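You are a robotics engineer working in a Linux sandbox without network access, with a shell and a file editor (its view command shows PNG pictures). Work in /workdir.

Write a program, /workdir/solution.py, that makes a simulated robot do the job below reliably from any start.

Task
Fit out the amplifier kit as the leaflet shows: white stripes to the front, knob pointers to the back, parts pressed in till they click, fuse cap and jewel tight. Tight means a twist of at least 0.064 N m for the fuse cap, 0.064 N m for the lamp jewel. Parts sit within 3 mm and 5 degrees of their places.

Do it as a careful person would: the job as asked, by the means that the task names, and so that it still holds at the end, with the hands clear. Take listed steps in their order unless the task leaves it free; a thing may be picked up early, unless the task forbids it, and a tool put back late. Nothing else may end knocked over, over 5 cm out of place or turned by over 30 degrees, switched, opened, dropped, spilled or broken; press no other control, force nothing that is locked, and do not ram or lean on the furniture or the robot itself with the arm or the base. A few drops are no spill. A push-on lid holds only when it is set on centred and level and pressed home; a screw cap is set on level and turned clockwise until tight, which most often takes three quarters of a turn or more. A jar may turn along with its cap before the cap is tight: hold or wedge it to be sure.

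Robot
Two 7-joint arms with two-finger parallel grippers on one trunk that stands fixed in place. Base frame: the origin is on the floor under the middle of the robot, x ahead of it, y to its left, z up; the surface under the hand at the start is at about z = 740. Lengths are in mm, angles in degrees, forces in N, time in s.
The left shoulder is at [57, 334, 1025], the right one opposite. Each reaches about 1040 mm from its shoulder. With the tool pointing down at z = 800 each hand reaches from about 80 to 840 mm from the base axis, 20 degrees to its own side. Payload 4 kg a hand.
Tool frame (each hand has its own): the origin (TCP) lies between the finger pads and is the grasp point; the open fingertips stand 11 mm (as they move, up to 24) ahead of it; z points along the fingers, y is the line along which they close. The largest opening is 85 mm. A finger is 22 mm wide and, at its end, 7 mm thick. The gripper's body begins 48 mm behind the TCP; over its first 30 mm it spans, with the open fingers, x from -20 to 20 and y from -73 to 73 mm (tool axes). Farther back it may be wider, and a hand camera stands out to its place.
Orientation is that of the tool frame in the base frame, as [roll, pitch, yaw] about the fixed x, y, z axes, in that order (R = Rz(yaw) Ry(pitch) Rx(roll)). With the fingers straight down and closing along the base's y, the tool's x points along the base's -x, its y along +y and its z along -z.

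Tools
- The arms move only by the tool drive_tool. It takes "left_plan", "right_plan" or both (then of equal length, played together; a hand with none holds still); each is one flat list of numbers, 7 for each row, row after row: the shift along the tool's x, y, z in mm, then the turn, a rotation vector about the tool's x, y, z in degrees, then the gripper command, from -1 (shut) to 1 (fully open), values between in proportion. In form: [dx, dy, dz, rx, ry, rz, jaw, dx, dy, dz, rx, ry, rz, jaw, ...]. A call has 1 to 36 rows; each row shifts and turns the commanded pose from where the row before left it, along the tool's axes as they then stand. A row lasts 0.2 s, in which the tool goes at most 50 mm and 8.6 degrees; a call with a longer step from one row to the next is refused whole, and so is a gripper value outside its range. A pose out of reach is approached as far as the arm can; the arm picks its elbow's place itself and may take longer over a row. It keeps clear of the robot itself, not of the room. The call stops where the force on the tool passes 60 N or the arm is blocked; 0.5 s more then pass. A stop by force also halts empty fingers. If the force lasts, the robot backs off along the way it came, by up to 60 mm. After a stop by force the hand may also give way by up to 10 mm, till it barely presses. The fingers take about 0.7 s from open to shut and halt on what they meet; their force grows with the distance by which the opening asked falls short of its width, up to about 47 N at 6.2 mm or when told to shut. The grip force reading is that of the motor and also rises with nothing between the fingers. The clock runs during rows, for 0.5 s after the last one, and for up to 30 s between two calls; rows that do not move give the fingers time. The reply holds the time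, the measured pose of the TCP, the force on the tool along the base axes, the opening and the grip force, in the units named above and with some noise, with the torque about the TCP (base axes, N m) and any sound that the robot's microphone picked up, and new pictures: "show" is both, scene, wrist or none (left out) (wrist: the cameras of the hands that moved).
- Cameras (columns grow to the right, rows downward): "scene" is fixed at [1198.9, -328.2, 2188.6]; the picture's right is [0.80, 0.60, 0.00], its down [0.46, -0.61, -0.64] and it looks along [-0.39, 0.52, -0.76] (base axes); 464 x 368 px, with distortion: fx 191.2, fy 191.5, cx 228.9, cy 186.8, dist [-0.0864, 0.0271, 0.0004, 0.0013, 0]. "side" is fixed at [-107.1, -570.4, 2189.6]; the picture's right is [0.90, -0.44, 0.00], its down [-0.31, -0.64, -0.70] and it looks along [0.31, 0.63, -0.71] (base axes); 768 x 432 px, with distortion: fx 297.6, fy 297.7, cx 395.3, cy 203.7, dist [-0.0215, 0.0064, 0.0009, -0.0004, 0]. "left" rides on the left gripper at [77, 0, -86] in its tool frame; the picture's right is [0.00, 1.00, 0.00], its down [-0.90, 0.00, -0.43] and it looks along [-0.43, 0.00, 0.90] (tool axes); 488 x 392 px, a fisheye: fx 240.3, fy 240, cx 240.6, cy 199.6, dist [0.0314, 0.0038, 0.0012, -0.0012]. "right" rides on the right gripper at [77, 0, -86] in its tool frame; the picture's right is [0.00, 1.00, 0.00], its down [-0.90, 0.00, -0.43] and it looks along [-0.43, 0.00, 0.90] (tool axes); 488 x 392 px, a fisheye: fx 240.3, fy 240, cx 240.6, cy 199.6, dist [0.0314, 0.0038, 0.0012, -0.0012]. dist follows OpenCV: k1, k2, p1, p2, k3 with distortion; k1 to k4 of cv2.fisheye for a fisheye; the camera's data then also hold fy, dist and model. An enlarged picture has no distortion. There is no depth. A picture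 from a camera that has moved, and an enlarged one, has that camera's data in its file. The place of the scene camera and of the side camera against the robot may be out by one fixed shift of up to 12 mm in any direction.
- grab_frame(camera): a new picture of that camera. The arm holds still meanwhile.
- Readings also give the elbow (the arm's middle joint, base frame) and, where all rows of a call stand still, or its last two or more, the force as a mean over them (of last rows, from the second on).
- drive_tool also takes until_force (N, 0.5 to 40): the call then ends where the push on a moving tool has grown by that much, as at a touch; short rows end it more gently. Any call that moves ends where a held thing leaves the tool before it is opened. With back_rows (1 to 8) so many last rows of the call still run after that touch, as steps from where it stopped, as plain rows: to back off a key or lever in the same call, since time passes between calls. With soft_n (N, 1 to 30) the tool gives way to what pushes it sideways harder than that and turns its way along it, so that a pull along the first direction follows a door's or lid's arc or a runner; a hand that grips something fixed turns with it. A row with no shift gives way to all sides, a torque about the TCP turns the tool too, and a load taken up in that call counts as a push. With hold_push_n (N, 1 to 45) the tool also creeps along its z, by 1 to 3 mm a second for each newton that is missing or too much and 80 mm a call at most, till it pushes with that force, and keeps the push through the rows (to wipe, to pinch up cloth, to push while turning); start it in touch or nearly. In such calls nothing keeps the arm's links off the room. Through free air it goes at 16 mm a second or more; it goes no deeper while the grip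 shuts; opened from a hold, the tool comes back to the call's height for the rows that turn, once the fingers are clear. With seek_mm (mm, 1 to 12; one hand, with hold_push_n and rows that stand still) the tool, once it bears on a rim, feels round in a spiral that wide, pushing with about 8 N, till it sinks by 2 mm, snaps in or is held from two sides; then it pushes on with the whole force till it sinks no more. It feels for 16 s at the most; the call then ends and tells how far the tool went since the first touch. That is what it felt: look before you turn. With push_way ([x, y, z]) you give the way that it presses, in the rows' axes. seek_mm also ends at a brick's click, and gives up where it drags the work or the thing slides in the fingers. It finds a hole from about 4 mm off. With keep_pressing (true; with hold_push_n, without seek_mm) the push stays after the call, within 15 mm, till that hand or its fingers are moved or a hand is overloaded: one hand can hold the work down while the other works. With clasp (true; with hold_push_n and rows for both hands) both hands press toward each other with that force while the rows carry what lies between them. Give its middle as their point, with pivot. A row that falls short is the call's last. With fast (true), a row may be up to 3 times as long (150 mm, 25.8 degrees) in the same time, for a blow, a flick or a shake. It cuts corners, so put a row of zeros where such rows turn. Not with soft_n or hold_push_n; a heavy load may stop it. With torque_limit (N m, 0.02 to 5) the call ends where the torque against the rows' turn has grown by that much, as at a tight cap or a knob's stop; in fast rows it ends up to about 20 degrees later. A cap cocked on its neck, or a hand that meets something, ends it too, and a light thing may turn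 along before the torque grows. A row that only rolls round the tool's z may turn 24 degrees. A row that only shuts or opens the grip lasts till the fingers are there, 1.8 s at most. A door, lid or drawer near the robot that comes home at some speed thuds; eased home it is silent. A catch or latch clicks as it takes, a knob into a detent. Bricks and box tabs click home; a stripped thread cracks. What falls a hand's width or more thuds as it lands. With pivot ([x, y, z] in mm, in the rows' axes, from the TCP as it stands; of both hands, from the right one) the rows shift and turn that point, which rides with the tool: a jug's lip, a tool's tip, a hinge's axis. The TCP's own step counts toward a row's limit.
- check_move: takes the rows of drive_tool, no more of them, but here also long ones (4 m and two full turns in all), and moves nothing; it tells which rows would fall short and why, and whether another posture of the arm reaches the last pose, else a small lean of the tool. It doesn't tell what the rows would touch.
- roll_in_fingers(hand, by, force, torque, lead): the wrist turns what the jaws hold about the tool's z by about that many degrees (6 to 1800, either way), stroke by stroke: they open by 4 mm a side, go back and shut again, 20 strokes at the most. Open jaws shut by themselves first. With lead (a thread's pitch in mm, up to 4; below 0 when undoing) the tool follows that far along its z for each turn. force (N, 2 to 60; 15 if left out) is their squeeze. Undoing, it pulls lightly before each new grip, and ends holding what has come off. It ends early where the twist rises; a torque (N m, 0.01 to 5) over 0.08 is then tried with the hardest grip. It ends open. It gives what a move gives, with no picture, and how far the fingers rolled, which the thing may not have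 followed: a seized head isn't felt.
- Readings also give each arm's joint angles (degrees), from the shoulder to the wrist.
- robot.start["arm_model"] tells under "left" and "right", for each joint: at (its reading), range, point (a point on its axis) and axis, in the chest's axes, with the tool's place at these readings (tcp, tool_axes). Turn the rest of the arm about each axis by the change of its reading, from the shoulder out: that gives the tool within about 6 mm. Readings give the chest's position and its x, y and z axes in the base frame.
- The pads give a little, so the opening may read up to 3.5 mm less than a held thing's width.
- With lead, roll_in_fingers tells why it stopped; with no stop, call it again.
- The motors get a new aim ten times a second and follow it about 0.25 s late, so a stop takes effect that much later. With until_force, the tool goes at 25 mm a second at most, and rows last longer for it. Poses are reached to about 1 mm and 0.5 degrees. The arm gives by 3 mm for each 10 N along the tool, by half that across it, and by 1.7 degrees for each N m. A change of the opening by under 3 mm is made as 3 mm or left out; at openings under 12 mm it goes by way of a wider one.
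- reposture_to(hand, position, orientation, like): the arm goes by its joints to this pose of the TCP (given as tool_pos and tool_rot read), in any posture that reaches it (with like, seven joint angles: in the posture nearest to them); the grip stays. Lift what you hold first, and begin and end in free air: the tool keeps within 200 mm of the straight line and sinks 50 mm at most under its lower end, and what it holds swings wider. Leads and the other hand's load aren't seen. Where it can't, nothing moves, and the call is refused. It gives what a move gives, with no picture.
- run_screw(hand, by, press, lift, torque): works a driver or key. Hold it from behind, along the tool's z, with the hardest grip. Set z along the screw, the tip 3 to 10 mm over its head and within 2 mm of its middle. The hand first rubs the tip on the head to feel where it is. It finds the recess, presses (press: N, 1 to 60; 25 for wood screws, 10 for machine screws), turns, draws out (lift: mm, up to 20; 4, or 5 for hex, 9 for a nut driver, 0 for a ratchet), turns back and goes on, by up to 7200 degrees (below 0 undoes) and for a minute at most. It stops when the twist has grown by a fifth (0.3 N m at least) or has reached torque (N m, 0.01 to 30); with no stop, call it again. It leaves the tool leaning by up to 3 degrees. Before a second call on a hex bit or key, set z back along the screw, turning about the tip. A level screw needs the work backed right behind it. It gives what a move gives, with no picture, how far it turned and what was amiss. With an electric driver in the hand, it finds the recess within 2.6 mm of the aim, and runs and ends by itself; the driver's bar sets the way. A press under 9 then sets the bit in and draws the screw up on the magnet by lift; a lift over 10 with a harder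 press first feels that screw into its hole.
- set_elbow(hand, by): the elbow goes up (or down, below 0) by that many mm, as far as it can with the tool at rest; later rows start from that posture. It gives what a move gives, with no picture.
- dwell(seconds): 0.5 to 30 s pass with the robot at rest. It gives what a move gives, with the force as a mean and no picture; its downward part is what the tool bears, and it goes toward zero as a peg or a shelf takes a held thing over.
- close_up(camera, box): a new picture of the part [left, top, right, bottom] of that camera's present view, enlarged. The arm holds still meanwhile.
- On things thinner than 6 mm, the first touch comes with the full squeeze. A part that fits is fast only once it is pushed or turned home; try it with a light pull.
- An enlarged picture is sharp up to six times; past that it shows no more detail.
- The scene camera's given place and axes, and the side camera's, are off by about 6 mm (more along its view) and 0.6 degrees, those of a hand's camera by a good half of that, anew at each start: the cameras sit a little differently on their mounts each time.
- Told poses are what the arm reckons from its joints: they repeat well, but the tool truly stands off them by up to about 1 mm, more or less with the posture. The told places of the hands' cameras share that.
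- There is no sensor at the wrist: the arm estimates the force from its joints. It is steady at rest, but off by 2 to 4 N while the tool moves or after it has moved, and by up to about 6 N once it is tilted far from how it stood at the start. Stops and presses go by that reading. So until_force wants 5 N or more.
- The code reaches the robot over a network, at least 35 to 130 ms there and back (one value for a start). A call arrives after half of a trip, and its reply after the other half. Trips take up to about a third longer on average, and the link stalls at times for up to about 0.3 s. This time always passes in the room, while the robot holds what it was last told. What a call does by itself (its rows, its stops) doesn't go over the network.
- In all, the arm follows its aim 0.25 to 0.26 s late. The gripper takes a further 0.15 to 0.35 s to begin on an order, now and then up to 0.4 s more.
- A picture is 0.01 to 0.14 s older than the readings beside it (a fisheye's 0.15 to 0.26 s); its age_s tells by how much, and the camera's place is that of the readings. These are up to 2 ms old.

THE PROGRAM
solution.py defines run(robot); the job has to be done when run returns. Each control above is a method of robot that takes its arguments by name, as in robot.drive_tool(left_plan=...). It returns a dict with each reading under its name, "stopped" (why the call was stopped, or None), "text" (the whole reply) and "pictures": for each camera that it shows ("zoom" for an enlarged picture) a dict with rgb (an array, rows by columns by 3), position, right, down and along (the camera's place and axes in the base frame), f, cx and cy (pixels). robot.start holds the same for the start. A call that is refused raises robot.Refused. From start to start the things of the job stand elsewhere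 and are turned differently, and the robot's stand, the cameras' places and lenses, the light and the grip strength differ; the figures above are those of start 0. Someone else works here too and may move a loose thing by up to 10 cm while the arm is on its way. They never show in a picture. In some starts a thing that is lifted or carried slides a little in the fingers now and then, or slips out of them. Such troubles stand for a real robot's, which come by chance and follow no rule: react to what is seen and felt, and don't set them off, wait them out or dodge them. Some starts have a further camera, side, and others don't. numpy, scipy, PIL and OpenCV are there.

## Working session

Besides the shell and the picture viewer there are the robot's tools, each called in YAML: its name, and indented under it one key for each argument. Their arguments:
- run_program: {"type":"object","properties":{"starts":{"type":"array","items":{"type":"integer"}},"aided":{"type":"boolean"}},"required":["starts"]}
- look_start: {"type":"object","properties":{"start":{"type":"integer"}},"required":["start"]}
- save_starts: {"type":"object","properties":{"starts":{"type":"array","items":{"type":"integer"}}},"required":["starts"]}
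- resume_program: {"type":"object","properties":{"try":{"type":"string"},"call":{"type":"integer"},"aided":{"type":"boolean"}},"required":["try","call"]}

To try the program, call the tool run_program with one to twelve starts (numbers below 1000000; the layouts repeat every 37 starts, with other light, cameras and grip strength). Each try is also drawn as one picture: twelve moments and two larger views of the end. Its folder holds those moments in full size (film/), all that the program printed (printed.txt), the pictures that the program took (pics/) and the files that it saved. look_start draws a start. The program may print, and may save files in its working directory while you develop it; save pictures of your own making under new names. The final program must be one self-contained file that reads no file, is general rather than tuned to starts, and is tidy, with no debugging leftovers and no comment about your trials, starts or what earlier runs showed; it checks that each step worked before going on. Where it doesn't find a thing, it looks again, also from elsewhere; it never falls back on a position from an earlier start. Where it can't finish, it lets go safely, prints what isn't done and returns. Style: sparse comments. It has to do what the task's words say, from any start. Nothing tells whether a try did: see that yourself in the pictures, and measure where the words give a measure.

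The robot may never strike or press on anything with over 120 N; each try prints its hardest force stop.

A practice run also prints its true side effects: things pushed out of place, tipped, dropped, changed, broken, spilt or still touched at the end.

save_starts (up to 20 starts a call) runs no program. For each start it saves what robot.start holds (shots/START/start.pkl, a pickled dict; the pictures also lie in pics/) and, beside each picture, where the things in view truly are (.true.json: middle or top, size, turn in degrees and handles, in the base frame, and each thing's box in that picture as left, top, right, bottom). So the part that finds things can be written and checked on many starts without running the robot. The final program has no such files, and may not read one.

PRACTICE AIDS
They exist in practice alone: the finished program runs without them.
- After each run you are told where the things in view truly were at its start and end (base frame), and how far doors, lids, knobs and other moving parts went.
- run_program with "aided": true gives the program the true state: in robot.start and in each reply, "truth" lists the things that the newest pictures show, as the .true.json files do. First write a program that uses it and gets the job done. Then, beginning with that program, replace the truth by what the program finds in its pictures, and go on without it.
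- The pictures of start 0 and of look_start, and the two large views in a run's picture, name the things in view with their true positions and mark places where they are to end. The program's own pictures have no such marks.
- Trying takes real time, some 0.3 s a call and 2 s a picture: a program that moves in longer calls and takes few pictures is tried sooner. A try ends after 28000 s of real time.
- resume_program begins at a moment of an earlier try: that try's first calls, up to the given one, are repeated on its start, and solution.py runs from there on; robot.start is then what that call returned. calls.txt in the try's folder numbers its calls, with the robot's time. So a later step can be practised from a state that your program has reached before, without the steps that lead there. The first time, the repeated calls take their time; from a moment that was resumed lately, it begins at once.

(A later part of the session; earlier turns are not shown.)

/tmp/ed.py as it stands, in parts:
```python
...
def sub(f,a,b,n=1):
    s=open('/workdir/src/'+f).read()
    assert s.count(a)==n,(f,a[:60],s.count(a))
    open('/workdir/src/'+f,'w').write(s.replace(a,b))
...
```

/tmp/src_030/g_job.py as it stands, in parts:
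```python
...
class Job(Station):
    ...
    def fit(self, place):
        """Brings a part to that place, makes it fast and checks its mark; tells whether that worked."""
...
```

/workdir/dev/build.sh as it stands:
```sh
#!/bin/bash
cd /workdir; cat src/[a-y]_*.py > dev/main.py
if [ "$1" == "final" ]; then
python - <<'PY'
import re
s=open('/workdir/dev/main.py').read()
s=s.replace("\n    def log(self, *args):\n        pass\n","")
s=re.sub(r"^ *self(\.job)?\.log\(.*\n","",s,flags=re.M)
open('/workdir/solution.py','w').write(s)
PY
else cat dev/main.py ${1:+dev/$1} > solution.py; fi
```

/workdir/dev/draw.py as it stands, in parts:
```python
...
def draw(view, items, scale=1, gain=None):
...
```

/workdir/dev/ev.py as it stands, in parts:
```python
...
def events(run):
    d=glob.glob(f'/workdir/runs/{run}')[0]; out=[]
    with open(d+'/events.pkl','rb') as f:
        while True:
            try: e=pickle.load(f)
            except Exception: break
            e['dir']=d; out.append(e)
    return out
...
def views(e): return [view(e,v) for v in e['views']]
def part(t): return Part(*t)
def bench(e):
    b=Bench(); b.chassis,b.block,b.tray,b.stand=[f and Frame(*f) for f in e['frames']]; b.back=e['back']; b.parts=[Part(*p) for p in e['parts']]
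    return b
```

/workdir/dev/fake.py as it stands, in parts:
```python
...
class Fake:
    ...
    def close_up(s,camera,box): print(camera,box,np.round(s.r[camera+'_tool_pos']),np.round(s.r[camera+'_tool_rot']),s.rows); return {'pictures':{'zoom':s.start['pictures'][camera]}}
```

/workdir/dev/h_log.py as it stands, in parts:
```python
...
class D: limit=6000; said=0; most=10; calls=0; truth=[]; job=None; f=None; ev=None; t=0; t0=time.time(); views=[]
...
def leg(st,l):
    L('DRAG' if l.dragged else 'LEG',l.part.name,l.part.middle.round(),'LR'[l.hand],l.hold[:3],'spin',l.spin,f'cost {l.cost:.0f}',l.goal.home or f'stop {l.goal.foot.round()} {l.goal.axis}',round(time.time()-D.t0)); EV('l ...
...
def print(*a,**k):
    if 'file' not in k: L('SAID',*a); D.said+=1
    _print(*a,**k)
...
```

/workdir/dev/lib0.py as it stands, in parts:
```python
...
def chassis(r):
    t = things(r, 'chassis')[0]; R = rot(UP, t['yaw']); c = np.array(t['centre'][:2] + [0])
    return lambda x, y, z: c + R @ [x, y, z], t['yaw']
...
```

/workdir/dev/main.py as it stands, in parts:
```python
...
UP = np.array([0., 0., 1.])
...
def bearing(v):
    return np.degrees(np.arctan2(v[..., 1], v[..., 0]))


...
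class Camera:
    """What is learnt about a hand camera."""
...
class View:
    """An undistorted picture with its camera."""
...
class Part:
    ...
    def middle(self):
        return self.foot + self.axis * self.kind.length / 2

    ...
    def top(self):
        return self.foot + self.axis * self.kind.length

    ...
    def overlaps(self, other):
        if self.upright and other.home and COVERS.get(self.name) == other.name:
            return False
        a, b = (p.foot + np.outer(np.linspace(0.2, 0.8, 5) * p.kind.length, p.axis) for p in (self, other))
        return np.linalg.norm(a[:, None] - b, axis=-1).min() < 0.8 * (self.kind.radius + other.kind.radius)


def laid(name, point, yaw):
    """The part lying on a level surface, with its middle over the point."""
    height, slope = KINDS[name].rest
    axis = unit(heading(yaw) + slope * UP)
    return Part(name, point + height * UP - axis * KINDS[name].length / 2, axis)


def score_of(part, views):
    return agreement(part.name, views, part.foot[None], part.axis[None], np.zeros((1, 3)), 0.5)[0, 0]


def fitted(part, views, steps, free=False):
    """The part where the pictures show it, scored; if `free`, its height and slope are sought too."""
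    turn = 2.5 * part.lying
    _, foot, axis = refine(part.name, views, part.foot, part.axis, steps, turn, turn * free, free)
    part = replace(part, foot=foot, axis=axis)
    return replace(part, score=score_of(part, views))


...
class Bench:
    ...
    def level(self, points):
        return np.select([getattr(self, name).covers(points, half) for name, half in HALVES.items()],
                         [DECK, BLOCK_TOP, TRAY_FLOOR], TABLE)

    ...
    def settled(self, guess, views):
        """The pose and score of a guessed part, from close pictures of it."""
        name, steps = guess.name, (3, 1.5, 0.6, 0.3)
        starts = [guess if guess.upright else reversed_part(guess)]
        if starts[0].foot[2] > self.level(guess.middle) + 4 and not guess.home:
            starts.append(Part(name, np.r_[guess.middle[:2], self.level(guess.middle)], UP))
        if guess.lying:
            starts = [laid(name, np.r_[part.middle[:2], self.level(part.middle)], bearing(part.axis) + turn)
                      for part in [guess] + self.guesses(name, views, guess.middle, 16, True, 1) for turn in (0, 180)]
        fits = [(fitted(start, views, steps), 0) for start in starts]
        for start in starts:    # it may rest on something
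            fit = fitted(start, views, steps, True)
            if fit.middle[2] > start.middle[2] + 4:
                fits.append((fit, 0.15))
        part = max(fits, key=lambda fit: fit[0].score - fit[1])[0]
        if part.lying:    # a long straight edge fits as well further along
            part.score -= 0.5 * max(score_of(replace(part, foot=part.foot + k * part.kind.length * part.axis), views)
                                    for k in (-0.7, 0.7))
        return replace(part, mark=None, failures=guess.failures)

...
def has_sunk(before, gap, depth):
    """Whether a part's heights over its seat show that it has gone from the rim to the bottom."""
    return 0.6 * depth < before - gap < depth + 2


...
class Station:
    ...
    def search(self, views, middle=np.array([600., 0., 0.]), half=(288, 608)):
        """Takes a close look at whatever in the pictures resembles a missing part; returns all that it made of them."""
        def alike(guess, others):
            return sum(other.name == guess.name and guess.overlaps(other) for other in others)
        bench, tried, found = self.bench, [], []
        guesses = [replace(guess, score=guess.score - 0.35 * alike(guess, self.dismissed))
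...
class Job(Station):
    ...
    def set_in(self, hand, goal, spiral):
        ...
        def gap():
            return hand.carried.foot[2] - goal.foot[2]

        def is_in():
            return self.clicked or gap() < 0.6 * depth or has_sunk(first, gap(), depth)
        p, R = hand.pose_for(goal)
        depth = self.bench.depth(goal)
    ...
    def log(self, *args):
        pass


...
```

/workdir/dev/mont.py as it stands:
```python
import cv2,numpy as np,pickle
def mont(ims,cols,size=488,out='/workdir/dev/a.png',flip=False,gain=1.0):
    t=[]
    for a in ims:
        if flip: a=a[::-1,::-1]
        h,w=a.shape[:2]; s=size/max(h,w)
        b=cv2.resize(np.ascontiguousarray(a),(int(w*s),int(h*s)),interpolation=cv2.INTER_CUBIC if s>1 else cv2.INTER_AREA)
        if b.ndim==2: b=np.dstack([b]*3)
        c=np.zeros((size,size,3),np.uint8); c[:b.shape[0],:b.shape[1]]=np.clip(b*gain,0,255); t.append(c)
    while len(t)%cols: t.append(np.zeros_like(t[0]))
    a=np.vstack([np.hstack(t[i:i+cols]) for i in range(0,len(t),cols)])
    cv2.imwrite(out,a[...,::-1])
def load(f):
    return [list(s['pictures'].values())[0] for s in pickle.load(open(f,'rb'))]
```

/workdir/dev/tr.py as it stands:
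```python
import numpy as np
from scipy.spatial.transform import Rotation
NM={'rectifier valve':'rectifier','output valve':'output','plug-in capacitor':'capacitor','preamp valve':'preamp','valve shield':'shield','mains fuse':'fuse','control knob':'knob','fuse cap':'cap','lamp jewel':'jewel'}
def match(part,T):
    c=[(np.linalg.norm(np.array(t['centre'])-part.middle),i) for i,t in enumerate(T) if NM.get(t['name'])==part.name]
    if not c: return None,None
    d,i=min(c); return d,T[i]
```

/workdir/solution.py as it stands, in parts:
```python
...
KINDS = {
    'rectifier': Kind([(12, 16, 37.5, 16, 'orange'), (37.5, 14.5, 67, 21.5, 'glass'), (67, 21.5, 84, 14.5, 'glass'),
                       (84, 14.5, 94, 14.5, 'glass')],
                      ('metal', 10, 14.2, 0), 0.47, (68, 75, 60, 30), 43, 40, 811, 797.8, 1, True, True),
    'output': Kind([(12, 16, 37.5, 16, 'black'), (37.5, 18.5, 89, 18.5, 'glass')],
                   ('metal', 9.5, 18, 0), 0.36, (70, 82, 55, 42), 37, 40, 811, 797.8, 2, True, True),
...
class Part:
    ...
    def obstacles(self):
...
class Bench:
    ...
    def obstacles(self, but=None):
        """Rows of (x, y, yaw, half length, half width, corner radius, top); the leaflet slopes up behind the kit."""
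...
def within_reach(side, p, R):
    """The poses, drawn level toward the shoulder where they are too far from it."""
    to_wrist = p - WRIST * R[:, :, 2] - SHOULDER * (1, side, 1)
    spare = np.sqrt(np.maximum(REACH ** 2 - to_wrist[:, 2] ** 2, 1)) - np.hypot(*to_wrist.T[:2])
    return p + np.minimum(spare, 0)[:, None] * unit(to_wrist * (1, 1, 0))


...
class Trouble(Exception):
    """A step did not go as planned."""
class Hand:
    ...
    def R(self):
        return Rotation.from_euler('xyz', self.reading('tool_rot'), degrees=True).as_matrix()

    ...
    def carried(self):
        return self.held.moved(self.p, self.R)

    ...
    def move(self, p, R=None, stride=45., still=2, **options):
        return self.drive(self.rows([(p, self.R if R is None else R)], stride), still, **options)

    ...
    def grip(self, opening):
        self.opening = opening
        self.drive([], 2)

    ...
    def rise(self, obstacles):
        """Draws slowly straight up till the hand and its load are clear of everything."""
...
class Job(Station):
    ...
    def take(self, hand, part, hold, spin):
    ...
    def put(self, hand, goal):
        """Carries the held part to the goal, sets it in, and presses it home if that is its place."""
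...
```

```bash
cd /workdir && cat dev/ev.py dev/draw.py
```

```text
import sys, json, pickle, glob, time
sys.path.insert(0,'/workdir/dev')
from mont import *
from main import *
from draw import draw
from tr import *
from PIL import Image
np.set_printoptions(precision=2,suppress=True,linewidth=200)
def events(run):
    d=glob.glob(f'/workdir/runs/{run}')[0]; out=[]
    with open(d+'/events.pkl','rb') as f:
        while True:
            try: e=pickle.load(f)
            except Exception: break
            e['dir']=d; out.append(e)
    return out
@lru_cache(None)
def picmap(d):
    calls=[int(l.split()[0]) for l in open(d+'/calls.txt') if 'close_up' in l]
    pics=sorted(int(f.split('/')[-1].split('_')[0]) for f in glob.glob(d+'/pics/*_zoom.json'))
    return dict(zip(calls,pics))
def view(e,v=-1):
    if isinstance(v,int): v=e['views'][v]
    b=f"{e['dir']}/pics/{picmap(e['dir'])[v['call']]:03d}_zoom"
    j=json.load(open(b+'.json')); pic={k:(np.array(x) if isinstance(x,list) else x) for k,x in j.items()}
    pic['rgb']=np.array(Image.open(b+'.png').convert('RGB'))
    c=Camera(); c.fix=v['fix'][:6]; c.offset=np.r_[v['fix'],0,0,0][6:9]; c.cast=v['cast']
    w=View(pic,c); w.p,w.R,w.w,w.hand,w.call=v['p'],v['R'],v['w'],v['hand'],v['call']
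    return w
def views(e): return [view(e,v) for v in e['views']]
def part(t): return Part(*t)
def bench(e):
    b=Bench(); b.chassis,b.block,b.tray,b.stand=[f and Frame(*f) for f in e['frames']]; b.back=e['back']; b.parts=[Part(*p) for p in e['parts']]
    return b
import numpy as np, cv2
from main import *
def draw(view, items, scale=1, gain=None):
    im=view.rgb.astype(float); im=np.clip(im*(gain or 215/np.percentile(im,99)),0,255).astype(np.uint8)
    im=cv2.resize(im,None,fx=scale,fy=scale,interpolation=cv2.INTER_CUBIC)
    for it in items:
        name,foot,axis=it[:3]
        P,l,w=outline(name,view,np.array([foot],float),np.array([axis],float)); uv=(view.project(P[0])+0.5)*scale-0.5
        for (x,y),b,ww in zip(uv,l[0],w[0].sum(-1)):
            if ww<=1e-4: continue
            if b<BINS:
                a=b*np.pi/BINS; d=np.array([-np.sin(a),np.cos(a)])*2.5
                cv2.line(im,tuple(((np.r_[x,y]-d)*16).astype(int).tolist()),tuple(((np.r_[x,y]+d)*16).astype(int).tolist()),(0,255,255),1,cv2.LINE_AA,4)
            else: cv2.circle(im,(int(x),int(y)),1,(255,0,255),-1)
        if len(it)>3:
            x,y=(view.project(np.array(foot,float))+0.5)*scale; cv2.putText(im,it[3],(int(x)-20,int(y)-8),0,0.4,(255,255,0),1,cv2.LINE_AA)
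    return im
```

```bash
cd /workdir && python - <<'E'
import sys; sys.path.insert(0,'dev')
from ev import *
E=events('042_start124')
ims=[]
for e in E:
    if e['call'] in (205,212,242,266) and e.get('views'):
        for v in views(e)[:2]:
            p=part(e.get('fit') or e.get('part'))
            ims.append(draw(v,[(p.name,p.foot,p.axis,str(v.call))]))
mont(ims,4,380)
E
```

```text
(no output)
```

View /workdir/dev/a.png

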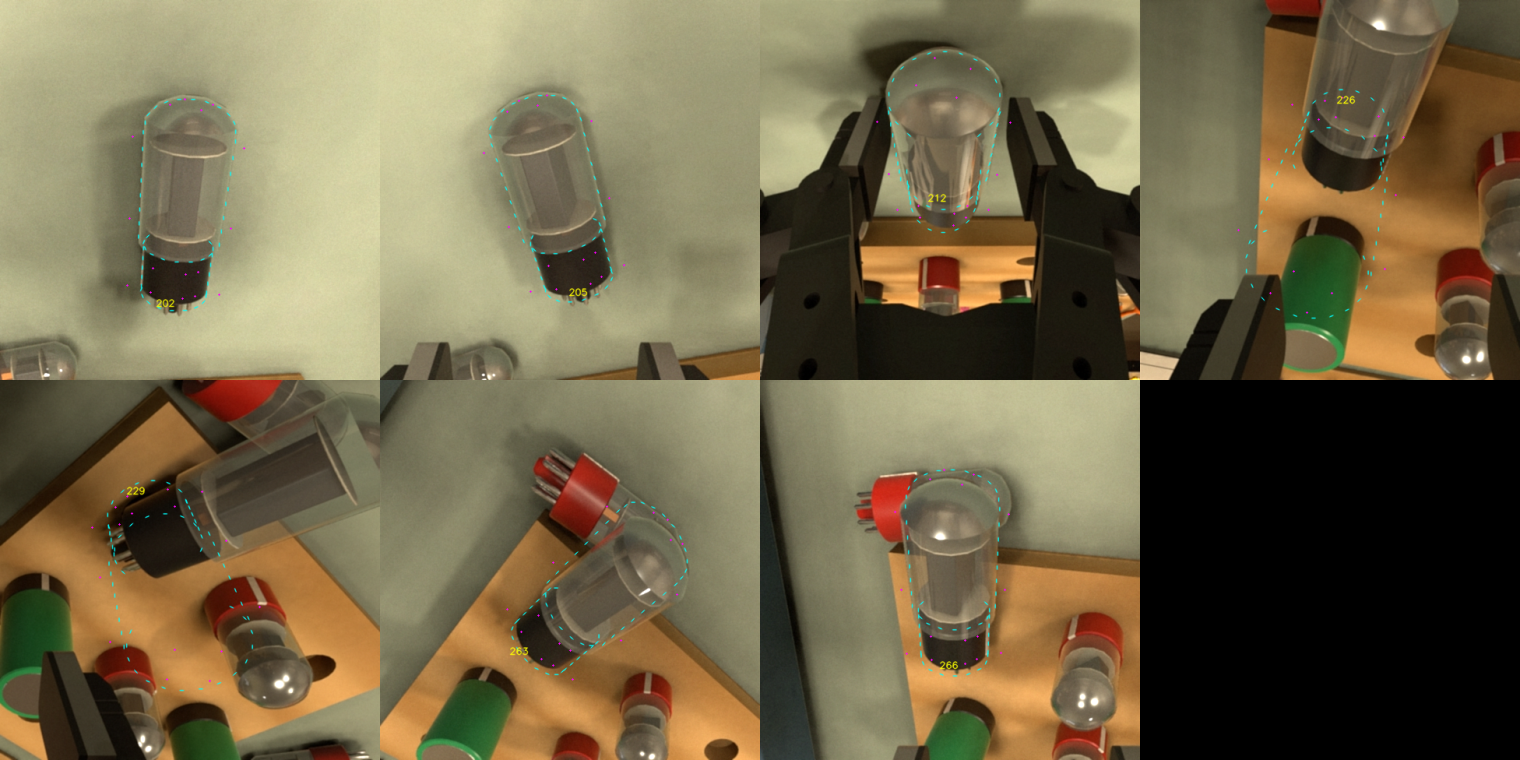

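```bash
cd /workdir && python - <<'E'
import glob,re
for d in sorted(glob.glob('runs/03[578]_start*')+glob.glob('runs/04[02]_start*')):
    L=open(d+'/log.txt').read().split('\n')
    for i,l in enumerate(L):
        m=re.search(r'LEG (\w+) (\[.*?\]) (\w) (\[.*?\]) spin (\S+) cost \d+ stop (\[.*?\]) (\[.*?\])',l)
        if not m: continue
        hold=[float(x) for x in m[4][1:-1].split()]
        if abs(hold[0])<41 or float(m[7][1:-1].split()[2])<0.9: continue
        res=[]
        for k in L[i+1:]:
            if 'set_in' in k: res.append(k.split('set_in')[1].replace(' off ',''))
            if re.search(r' mark | examine |LEG|SAID',k): res.append(re.sub(r'\s+',' ',k[12:])[:12]+k.split('err')[-1][:28] if 'err' in k else k[12:50]); break
        print(d[5:].replace('_start','/'),m[1][:4],hold[0],round(hold[1]),hold[2],*res)
E
```

```text
035/1 prea -72.0 4 50.0  True[-0.   0.5  2.8]  mark preamp [-0.2 -1.1  0.5] tilt 0/0 d
035/13 outp -72.0 8 70.0  True[ 0.4  0.7 -1.4]  mark output [-1.  -0.3 -0.2] tilt 0/0 d
035/13 outp -72.0 8 70.0  False[ 1.8  4.4 14.7]  False[ 6.6 -0.7 12.3]  False[10.5 -2.9  3.1] SAID output: it does not go in
035/13 outp 72.0 8 70.0 SAID output: the left hand was stopped
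035/13 outp -72.0 8 70.0  True[ 0.2 -0.1  0.6]  mark output [-0.7  0.  -0.3] tilt 0/0 d
035/13 prea -72.0 4 50.0  True[-0.4 -0.5  0.7]  mark preamp [1.2 1.2 0.5] tilt 0/0 dyaw
035/13 prea -72.0 4 59.0 SAID preamp: it is not where it was
035/13 prea -54.0 4 59.0  True[0.3 0.  1.2]  mark preamp [-0.8  0.2  0.5] tilt 0/0 d
035/14 outp 60.0 6 70.0  True[ 0.2  0.5 -0.8]  mark output [ 0.1 -1.3 -0.2] tilt 0/0 d
035/14 prea -72.0 4 59.0  True[ 0.2 -0.3  0.2]  mark preamp [0.1 0.7 0.5] tilt 0/0 dyaw
035/14 prea -72.0 4 50.0  True[-0.1 -0.  -0.1]  mark preamp [ 0.1 -0.3  0.5] tilt 0/0 d
035/19 prea -72.0 4 50.0  True[0.  0.3 0.7]  mark preamp [ 0.4 -1.3  0.5] tilt 0/0 d
035/2 capa 66.0 5 55.0  True[-2.2  1.5  1.8]  mark capaci [1.3 1.4 0.5] tilt 0/0 dyaw
035/2 capa -72.0 7 55.0  True[-0.   0.3  2. ]  mark capaci [ 0.3 -0.6  0.5] tilt 0/0 d
035/20 prea -72.0 4 50.0  True[ 0.8 -0.2  1.1]  mark preamp [-0.6  0.1  0.5] tilt 0/0 d
035/20 prea -72.0 4 50.0  True[-0.1  0.1 -0.1]  mark preamp [0.4 0.1 0.5] tilt 0/0 dyaw
035/5 outp -48.0 6 55.0 SAID output: the fingers met something
035/5 outp 54.0 6 82.0  True[ 0.1  0.2 -0.6]  mark output [ 0.5 -0.8 -0.2] tilt 0/0 d
037/12 outp -66.0 8 70.0  True[ 0.  -0.2  0.5]  mark output [-0.1  0.9 -0.2] tilt 0/0 d
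037/17 prea -72.0 4 50.0  True[0.  0.1 3. ]  mark preamp [0.1 0.4 0.5] tilt 0/0 dyaw
037/17 prea -72.0 4 42.0  True[ 0.4 -0.7  1.4]  mark preamp [-0.9  0.4  0.5] tilt 0/0 d
037/17 shie -72.0 6 48.0  True[ 0.5 -0.3 -0.2]  examine shi [-0.1  0.7  0. ] tilt 0/0
037/3 prea 66.0 4 59.0  True[-0.2  0.6  0.7]  mark preamp [-0.5 -1.9  0.5] tilt 0/0 d
037/3 cap -72.0 3 27.0  True[-0.2  0.6  1.2]  examine cap 0.00->1.50 [ 397.6 -269.4
037/8 prea -72.0 4 50.0  True[-0.1  0.1  1.5]  mark preamp [0.8 0.3 0.5] tilt 0/0 dyaw
037/8 prea -72.0 4 50.0  True[-0.2  0.2  0.3]  mark preamp [-0.2 -0.7  0.5] tilt 0/0 d
038/61 prea -72.0 4 50.0  True[ 0.8 -0.5 -0.9]  mark preamp [-1.1 -0.4  0.5] tilt 0/0 d
038/63 prea -72.0 4 59.0  True[ 0.1 -0.6 -0.1]  mark preamp [0.  0.9 0.5] tilt 0/0 dyaw
038/64 outp 60.0 6 42.0  True[ 0.1  0.3 -0. ]  mark output [-0.   0.5 -0.3] tilt 0/0 d
038/64 capa -72.0 5 55.0  True[0.6 0.  0.6]  mark capaci [-1.   0.5  0.5] tilt 0/0 d
038/64 prea -72.0 4 50.0  True[-2.2  2.5  1.4]  mark preamp [ 1.4 -2.7  0.5] tilt 0/0 d
038/66 prea -72.0 4 50.0  True[-0.4 -0.2 -0. ]  mark preamp [0.9 0.4 0.5] tilt 0/0 dyaw
038/69 shie 72.0 6 72.0  True[ 0.6 -0.1  0.4]  examine shi [-1.7  2.3  0. ] tilt 0/0
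040/73 outp -72.0 8 70.0  True[-0.8  0.2 -0.2]  mark output [ 1.5  0.9 -0.2] tilt 0/0 d
040/74 prea -72.0 4 50.0  True[ 0.4 -0.6 -0.1]  mark preamp [-1.  -0.3  0.5] tilt 0/0 d
040/78 outp -72.0 8 70.0  True[ 0.6 -0.6  0.2]  mark output [-0.6 -0.8 -0.2] tilt 0/0 d
040/78 prea -72.0 4 59.0  True[-0.4  0.5 -0.1]  mark preamp [ 1.4 -0.8  0.5] tilt 0/0 d
040/78 shie -72.0 8 64.0  True[ 0.1 -0.5  0.3]  examine shi [-0.1 -0.3  0. ] tilt 0/0
040/80 outp -72.0 8 70.0 SAID output: it is not where it was
040/80 outp -72.0 8 70.0  True[ 0.4  1.3 -1. ]  mark output [-0.9 -1.1 -0.2] tilt 0/0 d
040/80 prea -72.0 4 50.0  True[-0.7 -0.2 -0.8]  mark preamp [0.1 0.9 0.5] tilt 0/0 dyaw
040/92 prea -72.0 4 50.0  True[-0.2  0.6  0.1]  mark preamp [-0.6  0.5  0.5] tilt 0/0 d
040/92 prea -72.0 4 50.0  True[ 0.5  0.  -0.4]  mark preamp [-0.6  1.5  0.5] tilt 0/0 d
040/97 outp -60.0 8 70.0  True[-0.6  0.3 -0.7]  mark output [ 0.1 -0.9 -0.2] tilt 0/0 d
040/97 cap -72.0 3 27.0  True[-0.6  0.8  0.1]  examine cap 0.00->1.63 [561.5 -90.3 7
042/103 prea -72.0 4 59.0  True[1.3 0.8 0.3]  mark preamp [-0.1 -1.   0.5] tilt 0/0 d
042/115 outp -72.0 8 70.0  True[ 1.6 -1.7  1.5]  mark output [-0.2  1.5 -0.2] tilt 0/0 d
042/115 prea -72.0 4 59.0  True[-0.6 -0.6 -1.1]  mark preamp [-1.2  1.5  0.5] tilt 0/0 d
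042/115 shie -72.0 8 64.0  True[ 0.  -0.4  0.8]  examine shi [-0.2  1.   0. ] tilt 0/0
042/118 prea -72.0 4 59.0  True[ 0.2 -0.3 -0.1]  mark preamp [ 1.5 -0.1  0.5] tilt 0/0 d
042/118 prea -72.0 4 50.0  True[0.9 0.4 2.3]  mark preamp [ 0.5 -1.1  0.5] tilt 0/0 d
042/118 shie -72.0 6 64.0  True[-0.6 -0.8  0.7]  examine shi [ 1.5 -0.6  0. ] tilt 0/0
042/124 outp -72.0 8 70.0  True[ 0.8 -0.2  7. ]  mark output None 5 no truth 
042/124 prea -72.0 4 50.0  False[-3.7  1.4 43.1]  False[-4.   0.9 27.4]  True[-6.1  9.6 -0.7]  mark preamp [ 5.4 -8.7  0.5] tilt 0/0 
042/124 prea -72.0 4 50.0 SAID preamp: it is not where it was
042/125 outp 60.0 6 70.0  True[-0.   0.8 -0.4]  mark output [-1.  -0.3 -0.3] tilt 0/0 d
042/125 prea -72.0 4 59.0  True[-0.   0.1 -0.5]  mark preamp [ 0.  -0.3  0.5] tilt 0/0 d
042/125 prea -72.0 4 50.0  True[ 0.3  0.2 -0.7]  mark preamp [0.  0.7 0.5] tilt 0/0 dyaw
042/134 outp -60.0 8 70.0  True[ 0.1  0.2 -0.1]  mark output [ 0.2 -0.1 -0.2] tilt 0/0 d
042/134 cap -72.0 3 27.0  True[0.4 0.4 0.1]  examine cap 0.00->1.68 [561.2 -90.3 7
042/134 cap -72.0 3 27.0  True[ 0.2 -0.2 -0.4]  examine cap 0.00->1.78 [520.9 -45.3 7
```

```bash
cd /workdir && grep -n -B7 -A12 "SAID" runs/042_start134/log.txt | grep -v "  aim" | cut -d- -f2- | cut -c1-190
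```

```text
 287  547.5    drive hold_=35 [471.2 148.1 856.4] F [-11.9   4.   34.6] w 32.8 snap 
 288  549.7    drive hold_=5 [471.2 148.1 856.4] F [-4.1  1.6  5.1] w 32.8  
 293  555.9  mark capacitor (-160, -8) 1 err [ 0.7  0.4 -0.2] tilt 0/0 dyaw 0 wanted -0.8
 293  555.9 DONE ('capacitor', -160, -8)
 293  555.9 LEG capacitor [686. 486. 782.] L [-16.  20.  55.] spin 90.0 cost 10 ('capacitor', 160, -8) 620
 296  560.4   reach capacitor 0.73 moved [0.2 1.  0. ] err [0.1 1.2 0.5] tilt 0/0 dyaw 2
 299  566.8   took w 32.8
78: 304  572.2 SAID capacitor: the left arm cannot get there: it found no way there; nothing moved
 304  572.2 RECOVER
 308  577.2   hold w 32.8 was err [-0.1 -0.5 -0.3] tilt 0/0 dyaw 2 | turned 0.0
 311  583.1    drive until=8 [685.5 488.9 803.7] F [-2.1 -0.9 -0.4] w 32.8  the force on the tool changed by as much as w
 311  583.1   set_in True off [-0.3  0.4 -0.1]
 320  592.9  board block True Frame(origin=array([694.7, 420.7,   0. ]), yaw=np.float64(7.149999997849511))
 323  596.2  mark capacitor None 1 err [ 1.  -0.4  0.5] tilt 0/0 dyaw -0 
 323  596.2 LEG capacitor [686. 487. 783.] L [16. 20. 55.] spin 275.0 cost 11 ('capacitor', 160, -8) 675
 328  612.6    reposture left [685.47 487.67 931.36]
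 330  614.1   reach capacitor 1.43 moved [-0.5 -0.2  0. ] err [ 0.5 -0.7  0.5] tilt 0/0 dyaw -0
 333  620.5   took w 32.8
 338  633.1   hold w 32.4 was err [ 0.2  0.5 -3.8] tilt 1/0 dyaw 4 | turned 0.0
-
 588 1072.4    drive until=8 [ 561.1 -109.1  773.4] F [ 2.9 -4.9 -0.6] w 22.8  the force on the tool changed by as much as w
 588 1072.4   set_in True off [0.4 0.4 0.1]
 596 1083.4  examine cap 0.00->1.68 [561.2 -90.3 757.8] [0. 0. 1.] no truth
 596 1083.4 LEG cap [561. -90. 758.] L [ 0. 15. 27.] spin 10.0 cost 1 ('cap', -162, -70) 1321
 603 1101.1   reach cap 1.78 moved [0.8 0.2 0. ] no truth
 606 1106.7   took w 22.8
 607 1108.4    drive [561.5 -90.2 858.8] F [ 0.5 -3.  -1. ] w 0.0  the held thing left the tool; the commanded p
222: 607 1108.4 SAID cap: the left hand was stopped: stopped in row 6 (left hand): the held thing left the tool; the commanded pose is now the measured one
 607 1108.4 RECOVER
 618 1123.6  search ['cap'] 2
 633 1150.1  examine cap 1.59->1.63 [551.9 -41.4 751.5] [-0.19  0.98  0.  ] no truth
 633 1150.1 LEG cap [552. -41. 752.] R [-72.     3.45  27.  ] spin 180.0 cost 22 stop [520. -45. 740.] [0. 0. 1.] 1379
 637 1162.0   reach cap 1.64 moved [-0.2  0.5  0. ] no truth
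 640 1167.7   took w 22.8
 646 1177.8    drive until=8 [524.2 -65.  772.6] F [ 0.8 -6.1  1.9] w 22.8  the force on the tool changed by as much as w
 646 1177.8   set_in True off [ 0.2 -0.2 -0.4]
 654 1189.5  examine cap 0.00->1.78 [520.9 -45.3 757.8] [0. 0. 1.] no truth
 654 1189.5 LEG cap [521. -45. 758.] L [ 0. 15. 27.] spin 10.0 cost 1 ('cap', -162, -70) 1420
 660 1207.4   reach cap 1.60 moved [0.5 0.2 0. ] no truth
 664 1214.2   took w 22.8
-
1057 1812.7    drive hold_=25 [659.5  83.3 829.8] F [-10.8  -7.7  25. ] w 19.2  
1058 1814.9    drive hold_=35 [659.   83.9 827.3] F [-15.2 -11.3  34.6] w 19.2 snap 
1059 1817.0    drive hold_=5 [659.   83.9 827.3] F [-3.6 -2.9  5.3] w 19.2  
1065 1824.8  mark knob (30, -66) 1 no truth wanted -0.3
1065 1824.8 DONE ('knob', 30, -66)
1065 1824.8 LEG knob [ 731. -193.  755.] R [24.   16.4  25.29] spin 350.0 cost 17 ('knob', 90, -66) 2538
1069 1834.8   reach knob 0.79 moved [-0.8 -0.5  0. ] err [-0.1 -0.2  0. ] tilt 0/0 dyaw 0
335:1072 1840.1 SAID knob: the fingers closed to 0.0 mm
1072 1840.1 RECOVER
1082 1857.5  board tray True Frame(origin=array([ 730.5, -262.8,    0. ]), yaw=np.float64(1.2999999986999389))
1089 1870.2  examine knob 0.00->0.07 [ 729.4 -182.1  755. ] [0. 0. 1.] no truth
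1095 1877.0  search ['knob'] 2
1101 1884.2  examine knob 1.08->1.14 [ 673.  -259.9  755. ] [0. 0. 1.] err [-0.   0.1  0. ] tilt 0/0 dyaw -0
1101 1884.2 LEG knob [ 673. -260.  755.] R [20.   19.52 27.62] spin 340.0 cost 14 ('knob', 90, -66) 2588
1105 1889.1   reach knob 0.90 moved [ 0.  -0.2  0. ] err [-0.  -0.2  0. ] tilt 0/0 dyaw -0
1108 1894.7   took w 19.6
1113 1907.5   hold w 19.6 was err [-1.2  0.5  0.1] tilt 0/0 dyaw -0 | turned 1.4
1117 1912.5    drive until=8 [718.8  78.6 841.2] F [-0.4 -1.  -0.3] w 19.6  the force on the tool changed by as much as w
1118 1919.3    drive hold_=10 seek_=3 [717.7  77.7 832.4] F [-0.9 -0.6  1.1] w 19.6  it sank and bears again, or is held from two 
-
1144 1964.4   pull [0.2 0.1 0.2] [ 11.1  -3.7 -16.7] -1.8
1145 1966.0   pull [0.2 0.1 0.2] [ 13.1  -4.3 -17.3] -1.8
1146 1967.5   pull [0.2 0.2 0.3] [ 14.   -4.5 -17.2] -1.8
1147 1969.6    drive [718.5  81.2 827.2] F [-2.1  0.8 -7.7] w 19.2  the arm was blocked; the commanded pose is no
1147 1969.6   pull [0.3 0.3 0.3] [-2.1  0.8 -7.7] -1.8
1148 1971.2   pull [0.6 0.2 0.1] [ -1.5   0.4 -12. ] -1.8
1150 1974.5    drive hold_=5 [718.7  81.1 826.9] F [-4.4  3.7  5. ] w 19.2  
370:1153 1978.8 SAID knob: it does not come off
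1153 1978.8 RECOVER
1160 1985.8  chassis False Frame(origin=array([631.91, 149.53,   0.  ]), yaw=np.float64(-2.4734611291755577))
1286 2173.1  mark knob (90, -66) 1 err [-0.  -0.4 -0. ] tilt 0/0 dyaw -0 wanted 1.6
1286 2173.1 DONE ('knob', 90, -66)
1288 2178.5 end 2945 cpu 107 MB 396
```

```bash
cd /workdir
cat > dev/x_a.py <<'E'

def run(robot):
    import pickle
    r=robot.dwell(seconds=0.5)
    out=[]
    for box in ([150,120,330,300],[120,100,360,340]):
        z=robot.close_up(camera='right',box=box); out.append(z['pictures']['zoom'])
    t=[t for t in z['truth'] if t['name'].startswith('output')]
    print(r['right_tool_pos'],r['right_tool_rot'],r['right_grip_width'],[(x['centre'],x['tilt'],x['yaw']) for x in t])
    pickle.dump((out,r['right_tool_pos'],r['right_tool_rot'],t),open('held.pkl','wb'))
E
cp dev/x_a.py solution.py
```

```text
(no output)
```

resume_program:
  try: "042_start124"
  call: 219
  aided: true

```text
start 124: the program ran to its end; ended at 418 s after 3 calls; force stops 0; side effects: va power0 is still touched; picture: runs/043_start124/film.png
truly, at the start (base frame, mm): amplifier chassis middle [532.0, -55.0, 799.0], turned -7.0 degrees; output valve middle [709.0, 337.0, 759.0], turned 157.0 degrees; output valve middle [676.0, 149.0, 795.0], turned -125.0 degrees; rectifier valve middle [676.0, 215.0, 797.0], turned -40.0 degrees; plug-in capacitor middle [610.0, 281.0, 782.0], turned -105.0 degrees; plug-in capacitor middle [610.0, 149.0, 782.0], turned -60.0 degrees; preamp valve middle [610.0, 215.0, 781.0], turned -140.0 degrees; preamp valve middle [593.0, 379.0, 754.0], turned 57.0 degrees; preamp valve middle [544.0, 215.0, 781.0], turned -50.0 degrees; preamp valve middle [488.0, 138.0, 754.0], turned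 178.0 degrees; valve shield middle [660.0, -372.0, 786.0], turned -80.0 degrees; valve shield middle [671.0, -437.0, 786.0], turned -80.0 degrees; valve shield middle [682.0, -502.0, 786.0], turned -80.0 degrees; valve shield middle [617.0, -513.0, 786.0], turned -80.0 degrees; control knob middle [597.0, -379.0, 755.0], turned -55.0 degrees; control knob middle [613.0, -418.0, 755.0], turned -120.0 degrees
truly, at the end (base frame, mm): amplifier chassis middle [532.0, -55.0, 799.0], turned -7.0 degrees; mains fuse middle [530.0, -394.0, 762.0], turned -80.0 degrees; output valve middle [546.0, 149.0, 901.0], turned 167.0 degrees; output valve middle [540.0, 8.0, 847.0], turned -6.0 degrees; rectifier valve middle [468.0, 17.0, 850.0], turned -7.0 degrees; plug-in capacitor middle [610.0, 281.0, 782.0], turned -105.0 degrees; plug-in capacitor middle [610.0, 149.0, 782.0], turned -60.0 degrees; preamp valve middle [610.0, 215.0, 781.0], turned -140.0 degrees; preamp valve middle [593.0, 379.0, 754.0], turned 57.0 degrees; preamp valve middle [544.0, 215.0, 781.0], turned -50.0 degrees; preamp valve middle [488.0, 138.0, 754.0], turned 178.0 degrees; valve shield middle [660.0, -372.0, 786.0], turned -80.0 degrees; valve shield middle [671.0, -437.0, 786.0], turned -80.0 degrees; valve shield middle [682.0, -502.0, 786.0], turned -80.0 degrees; valve shield middle [617.0, -513.0, 786.0], turned -80.0 degrees; control knob middle [597.0, -379.0, 755.0], turned -55.0 degrees
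[529.3, 150.9, 922.5] [-178.9, -72.1, -6.5] 36.4 [([546.0, 149.0, 901.0], 1, 167.0), ([540.0, 8.0, 847.0], 0, -6.0)]
```

```bash
cd /workdir && python - <<'E'
import sys; sys.path.insert(0,'dev')
from ev import *
out,p,r,t=pickle.load(open('runs/043_start124/held.pkl','rb'))
E=events('042_start124'); s=[e for e in E if e['kind']=='survey'][0]
fix,cast=s['fixes'][1]; c=Camera(); c.fix=fix[:6]; c.offset=fix[6:]; c.cast=cast
print(fix,t[0])
V=[View(o,c) for o in out]
nom=Part('output',np.array([543.6,148.8,922.5-826.7+745.5+7]),UP)
mont([draw(v,[(nom.name,nom.foot,nom.axis)]) for v in V],2,600)
print(nom.middle,[score_of(nom,[v]) for v in V])
E
```

```text
[ 0.97  1.49  4.69 -0.01  0.16  0.09 -0.23 -0.52  0.  ] {'name': 'output valve', 'centre': [546.0, 149.0, 901.0], 'size': [37.0, 37.0, 98.0], 'yaw': 167.0, 'tilt': 1, 'foot_top_z': [852.0, 951.0]}
[543.6  148.8  897.55] [np.float32(0.6735064), np.float32(0.93976295)]
```

View /workdir/dev/a.png

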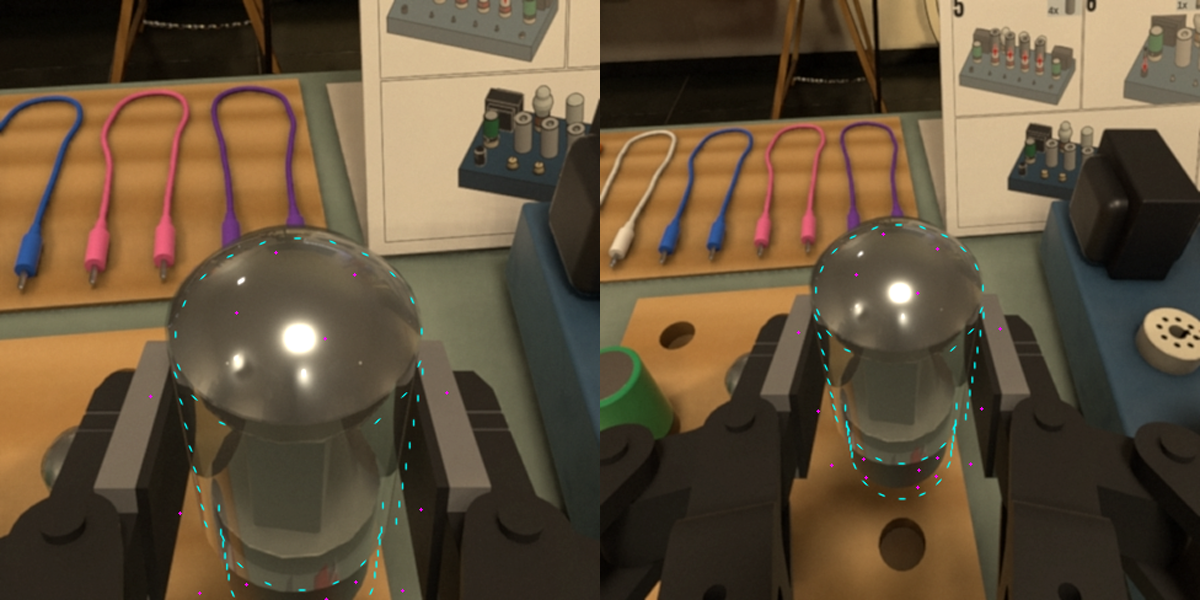

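```bash
cd /workdir && python - <<'E'
import glob,re,numpy as np
for d in sorted(glob.glob('runs/03[4578]_start*')+glob.glob('runs/04[02]_start*'),key=lambda d:int(d.split('start')[1])%37):
    t=open(d+'/log.txt').read()
    e=[np.array([float(x) for x in m.split()]) for m in re.findall(r'(?:hold w \S+ was|fresh \d+) err \[(.*?)\]',t)]
    n=int(d.split('start')[1])
    big=sorted([round(float(np.abs(x).max())) for x in e if np.abs(x).max()>3])
    print(f'{n%37}/{n}:',len(big),max(big,default=0),'said',t.count('SAID'),end=' | ')
E
python - <<'E'
import sys; sys.path.insert(0,'/workdir/dev')
from ev import *
E=events('042_start124')
b=bench([e for e in E if e['kind']=='search' and e['call']==260][0])
e=[e for e in E if e['kind']=='examine' and e['call']==266][0]
V=views(e); g=part(e['guess'])
print(); print(g.middle,g.axis)
for turn in (0,180):
    s=laid('output',np.r_[g.middle[:2],b.level(g.middle)],bearing(g.axis)+turn)
    for free in (False,True):
        f=fitted(s,V,(3,1.5,0.6,0.3),free); print(turn,free,f.score,f.middle,f.axis)
E
```

```text
0/0: 2 3 said 11 | 0/74: 0 0 said 0 | 1/1: 0 0 said 0 | 2/2: 2 3 said 3 | 3/3: 0 0 said 0 | 4/4: 3 4 said 3 | 4/115: 0 0 said 1 | 4/78: 0 0 said 0 | 5/5: 18 22 said 8 | 5/5: 3 5 said 1 | 5/116: 4 16 said 0 | 6/6: 3 4 said 5 | 6/80: 0 0 said 1 | 7/118: 2 4 said 1 | 8/8: 0 0 said 0 | 9/9: 0 0 said 0 | 10/10: 0 0 said 1 | 11/11: 0 0 said 0 | 12/12: 0 0 said 0 | 13/13: 25 14 said 10 | 13/13: 2 6 said 5 | 13/124: 0 0 said 11 | 14/14: 2 9 said 7 | 14/125: 0 0 said 0 | 15/15: 0 0 said 0 | 16/16: 0 0 said 0 | 17/17: 0 0 said 1 | 18/92: 0 0 said 0 | 19/19: 0 0 said 0 | 20/20: 0 0 said 1 | 20/20: 0 0 said 0 | 21/58: 2 4 said 1 | 23/23: 0 0 said 2 | 23/97: 0 0 said 2 | 23/134: 2 4 said 4 | 24/61: 0 0 said 0 | 26/63: 0 0 said 0 | 27/64: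 0 0 said 1 | 28/65: 0 0 said 0 | 29/66: 0 0 said 2 | 29/103: 0 0 said 1 | 30/141: 0 0 said 0 | 30/67: 0 0 said 0 | 32/69: 3 3 said 2 | 33/70: 0 0 said 1 | 34/71: 0 0 said 0 | 35/35: 6 4 said 1 | 36/73: 2 3 said 2 | 
[520.2 155.9 776. ] [ 0.99 -0.05 -0.11]
0 False 0.37574333 [530.1 151.1 776. ] [ 0.99 -0.15  0.  ]
0 True 0.5176206 [517.2 156.2 771.5] [ 0.93 -0.04 -0.36]
180 False 0.7953155 [511.5 155.3 776. ] [-0.98  0.19  0.  ]
180 True 1.4739894 [513.3 153.8 779.3] [-0.96  0.11  0.25]
```

```bash
cd /workdir && python - <<'E'
import sys; sys.path.insert(0,'/tmp')
from ed import *
sub('c_find.py',"            if fit.middle[2] > start.middle[2] + 4:\n","            if max(fit.foot[2] - start.foot[2], fit.top[2] - start.top[2]) > 4:\n")
sub('f_eyes.py',"            return sum(other.name == guess.name and guess.overlaps(other) for other in others)\n",
"            return sum(other.name == guess.name and abs(other.axis @ guess.axis) > 0.7 and guess.overlaps(other)\n                       for other in others)\n")
sub('g_job.py',"            return self.clicked or gap() < 0.6 * depth or has_sunk(first, gap(), depth)\n",
"            return self.clicked or gap() < (0.6 if goal.home else 0.35) * depth or has_sunk(first, gap(), depth)\n")
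E
cp dev/main.py /tmp/main_old.py; dev/build.sh h_log.py
grep -h -B4 -A3 "held thing left\|slipped out" runs/0[34]*/log.txt | grep -v "  aim\|  hold w" | grep "LEG\|left the\|slipped\|took" | cut -c1-150 | head -40
cat > dev/t48.py <<'E'
import sys; sys.path.insert(0,'/workdir/dev')
from ev import *
import os
for d in sorted(sum([glob.glob(f'/workdir/runs/{r}_start*') for r in sys.argv[1:]],[])):
    run=os.path.basename(d); E=events(run); B=None
    for e in E:
        if 'frames' in e and e['frames'][0]: B=e
        if e['kind']=='examine' and B:
            g,old=part(e['guess']),part(e['part'])
            if not g.lying: continue
            V=views(e)[:2]; new=bench(B).settled(g,V)
            if abs(new.axis[2]-laid(new.name,UP,0).axis[2])>0.02 or abs(new.middle[2]-old.middle[2])>1:
                t=[t for t in e['truth'] if np.linalg.norm(t['centre']-new.middle)<20]
                print(run,e['call'],g.name,f'{old.score:.2f}->{new.score:.2f}',old.middle,old.axis[2].round(2),new.middle,new.axis[2].round(2),[(x['centre'],x['tilt']) for x in t],flush=True)
E
timeout 550 python dev/t48.py 040 042
```

```text
 687 1054.8 LEG shield [ 704. -278.  786.] R [ 0. 20. 64.] spin 320.0 cost 2 ('shield', 30, -4) 1267
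 698 1073.8   took w 36.7
 699 1075.2    drive [ 703.9 -277.3  875.6] F [1.5 0.8 0.7] w 0.0  the held thing left the tool; the commanded p
 699 1075.2 SAID shield: the right hand was stopped: stopped in row 5 (right hand): the held thing left the tool; the commanded pose is now the measur
1655 3050.9    drive until=12 [437.  238.9 779.5] F [-1.3  0.7 -0.8] w 25.6  the held thing left the tool; the commanded p
1932 3516.7 LEG shield [ 670. -458.  786.] R [ 0. 20. 64.] spin 320.0 cost 2 ('shield', -30, -4) 4130
1941 3531.5   took w 36.4
1942 3533.2    drive [ 671.3 -458.1  903.8] F [ 0.3  1.4 -0.3] w 19.3  the held thing left the tool; the commanded p
1942 3533.2 SAID shield: the right hand was stopped: stopped in row 7 (right hand): the held thing left the tool; the commanded pose is now the measur
 733 1316.3 LEG shield [ 682. -503.  786.] R [ 0. 20. 64.] spin 40.0 cost 2 ('shield', 30, -4) 1280
 740 1328.5   took w 36.7
 743 1334.5    drive [ 594.1 -180.1  984.7] F [-1.3 -0.4 -1.4] w 0.0 thud the held thing left the tool; the commanded p
 743 1334.5 SAID shield: the right hand was stopped: stopped in row 13 (right hand): the held thing left the tool; the commanded pose is now the measu
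 788 1404.6 LEG shield [ 639. -285.  758.] R [-72.     8.33  64.  ] spin 180.0 cost 18 stop [ 600. -270.  740.] [0. 0. 1.] 1370
 794 1415.7   took w 36.7
 795 1417.1    drive [ 654.8 -309.7  838. ] F [ 0.2 -1.1 -0.8] w 0.0  the held thing left the tool; the commanded p
 795 1417.1 SAID shield: the right hand was stopped: stopped in row 5 (right hand): the held thing left the tool; the commanded pose is now the measur
 625 1283.6 LEG shield [ 429. -513.  758.] R [-72.     8.33  64.  ] spin 180.0 cost 18 stop [ 400. -495.  740.] [0. 0. 1.] 1308
 632 1297.5   took w 36.4
 635 1303.9    drive [ 402.  -510.7  935.4] F [-1.7 -1.2  0.8] w 18.0 thud the held thing left the tool; the commanded p
 635 1303.9 SAID shield: the right hand was stopped: stopped in row 15 (right hand): the held thing left the tool; the commanded pose is now the measu
 228  374.2 LEG output [710. 339. 758.] L [-102.      8.33   82.  ] spin 180.0 cost 59 stop [449. 225. 758.] [-1.  0.  0.] 405
 234  393.4   took w 36.7
 235  394.8    drive [737.9 330.8 832.3] F [-1.7  1.1  1.2] w 0.0  the held thing left the tool; the commanded p
 235  394.8 SAID output: the left hand was stopped: stopped in row 5 (left hand): the held thing left the tool; the commanded pose is now the measured
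 470  990.6 LEG output [463. 376. 758.] L [72.    8.33 70.  ] spin 0.0 cost 19 stop [555. 277. 745.] [0. 0. 1.] 1174
 476 1001.9   took w 36.4
 477 1003.2    drive [479.5 395.9 831.7] F [-2.3  0.   0.3] w 0.0  the held thing left the tool; the commanded p
 477 1003.2 SAID output: the left hand was stopped: stopped in row 5 (left hand): the held thing left the tool; the commanded pose is now the measured
 658 1120.2 LEG shield [ 659. -285.  786.] R [ 0. 20. 64.] spin 325.0 cost 0 ('shield', -90, -4) 1256
 664 1133.7   took w 36.7
 665 1135.4    drive [ 658.6 -284.6  895.9] F [ 1.6 -1.5 -0.4] w 0.0  the held thing left the tool; the commanded p
 665 1135.4 SAID shield: the right hand was stopped: stopped in row 7 (right hand): the held thing left the tool; the commanded pose is now the measur
 721 1372.7 LEG shield [ 711. -425.  786.] R [ 0. 20. 64.] spin 40.0 cost 2 ('shield', 90, -4) 1617
 727 1384.4   took w 36.5
 728 1385.9    drive [ 712.  -424.3  879.2] F [-0.9 -0.2  0.9] w 0.0  the held thing left the tool; the commanded p
 728 1385.9 SAID shield: the right hand was stopped: stopped in row 5 (right hand): the held thing left the tool; the commanded pose is now the measur
 706 1288.5    drive [758.8 -86.7 837.4] F [-2.2  0.4  1.1] w 0.0  the held thing left the tool; the commanded p
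 706 1288.5 SAID jewel: the right hand was stopped: stopped in row 6 (right hand): the held thing left the tool; the commanded pose is now the measure
 524  978.2 LEG shield [ 742. -375.  786.] R [ 0. 20. 64.] spin 320.0 cost 2 ('shield', 90, -4) 1112
042_start124 266 output 0.76->1.29 [514.2 153.  776. ] 0.0 [513.3 153.8 779.3] 0.25 [([515.0, 153.0, 780.0], 78)]
042_start124 537 output 0.30->0.49 [386.3  48.5 814.5] 0.0 [380.9  46.4 803.7] 0.34 []
042_start134 99 output 0.42->0.52 [473.2 236.  814.5] 0.0 [473.2 235.7 806.4] 0.27 []Traceback (most recent call last):
  File "/workdir/dev/t48.py", line 11, in <module>
    V=views(e)[:2]; new=bench(B).settled(g,V)
      ~~~~~^^^
  File "/workdir/dev/ev.py", line 30, in views
    def views(e): return [view(e,v) for v in e['views']]
                          ~~~~^^^^^
  File "/workdir/dev/ev.py", line 24, in view
    b=f"{e['dir']}/pics/{picmap(e['dir'])[v['call']]:03d}_zoom"
                         ~~~~~~~~~~~~~~~~^^^^^^^^^^^
KeyError: 622
```

```bash
cd /workdir && cat > dev/x_d.py <<'E'

D.most=18; D.limit=6500
def forced_carry(self, leg):
    if not hasattr(D,'drops'):
        D.rng=np.random.default_rng(int(abs(self.bench.chassis.origin[0]*100)))
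        names=['rectifier','output','capacitor','preamp','shield','fuse','cap','jewel','knob']
        w=np.array([1,2,2,2,3,1,1.5,1.5,2])
        D.drops={n:D.rng.integers(KINDS[n].count) for n in D.rng.choice(names,4,False,w/w.sum())}
    name=leg.part.name
    D.drops[name]=D.drops.get(name,-1)-1
    globals()['leg'](self,leg)
    hand=self.hands[leg.hand]
    self.take(hand, leg.part, leg.hold, leg.spin)
    self.source.failures += ((hand.p, hand.R),)
    if D.drops[name]==-1:
        transit=D.rng.random()<0.2
        if transit:
            hand.rise(self.bench.obstacles())
            mid=hand.p+D.rng.uniform(0.2,0.6)*(leg.goal.foot-hand.p)*(1,1,0)
            mid=within_reach(hand.side,np.r_[mid[:2],max(hand.p[2],960)][None],hand.R[None])[0]
            hand.move(np.r_[hand.p[:2],mid[2]]); hand.move(mid)
        else:
            hand.move(within_reach(hand.side,(hand.p+D.rng.uniform(55,90)*UP)[None],hand.R[None])[0],stride=15)
        hand.grip(hand.width+12); hand.grip(0)
        raise Trouble(f'FORCED {"transit" if transit else "lift"} at {hand.carried.middle.round()}')
    self.put(hand, leg.goal)
Job.carry=forced_carry
E
dev/build.sh h_log.py; cat dev/x_d.py >> solution.py; python -c "import ast;ast.parse(open('solution.py').read())"
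```

```text
(no output)
```

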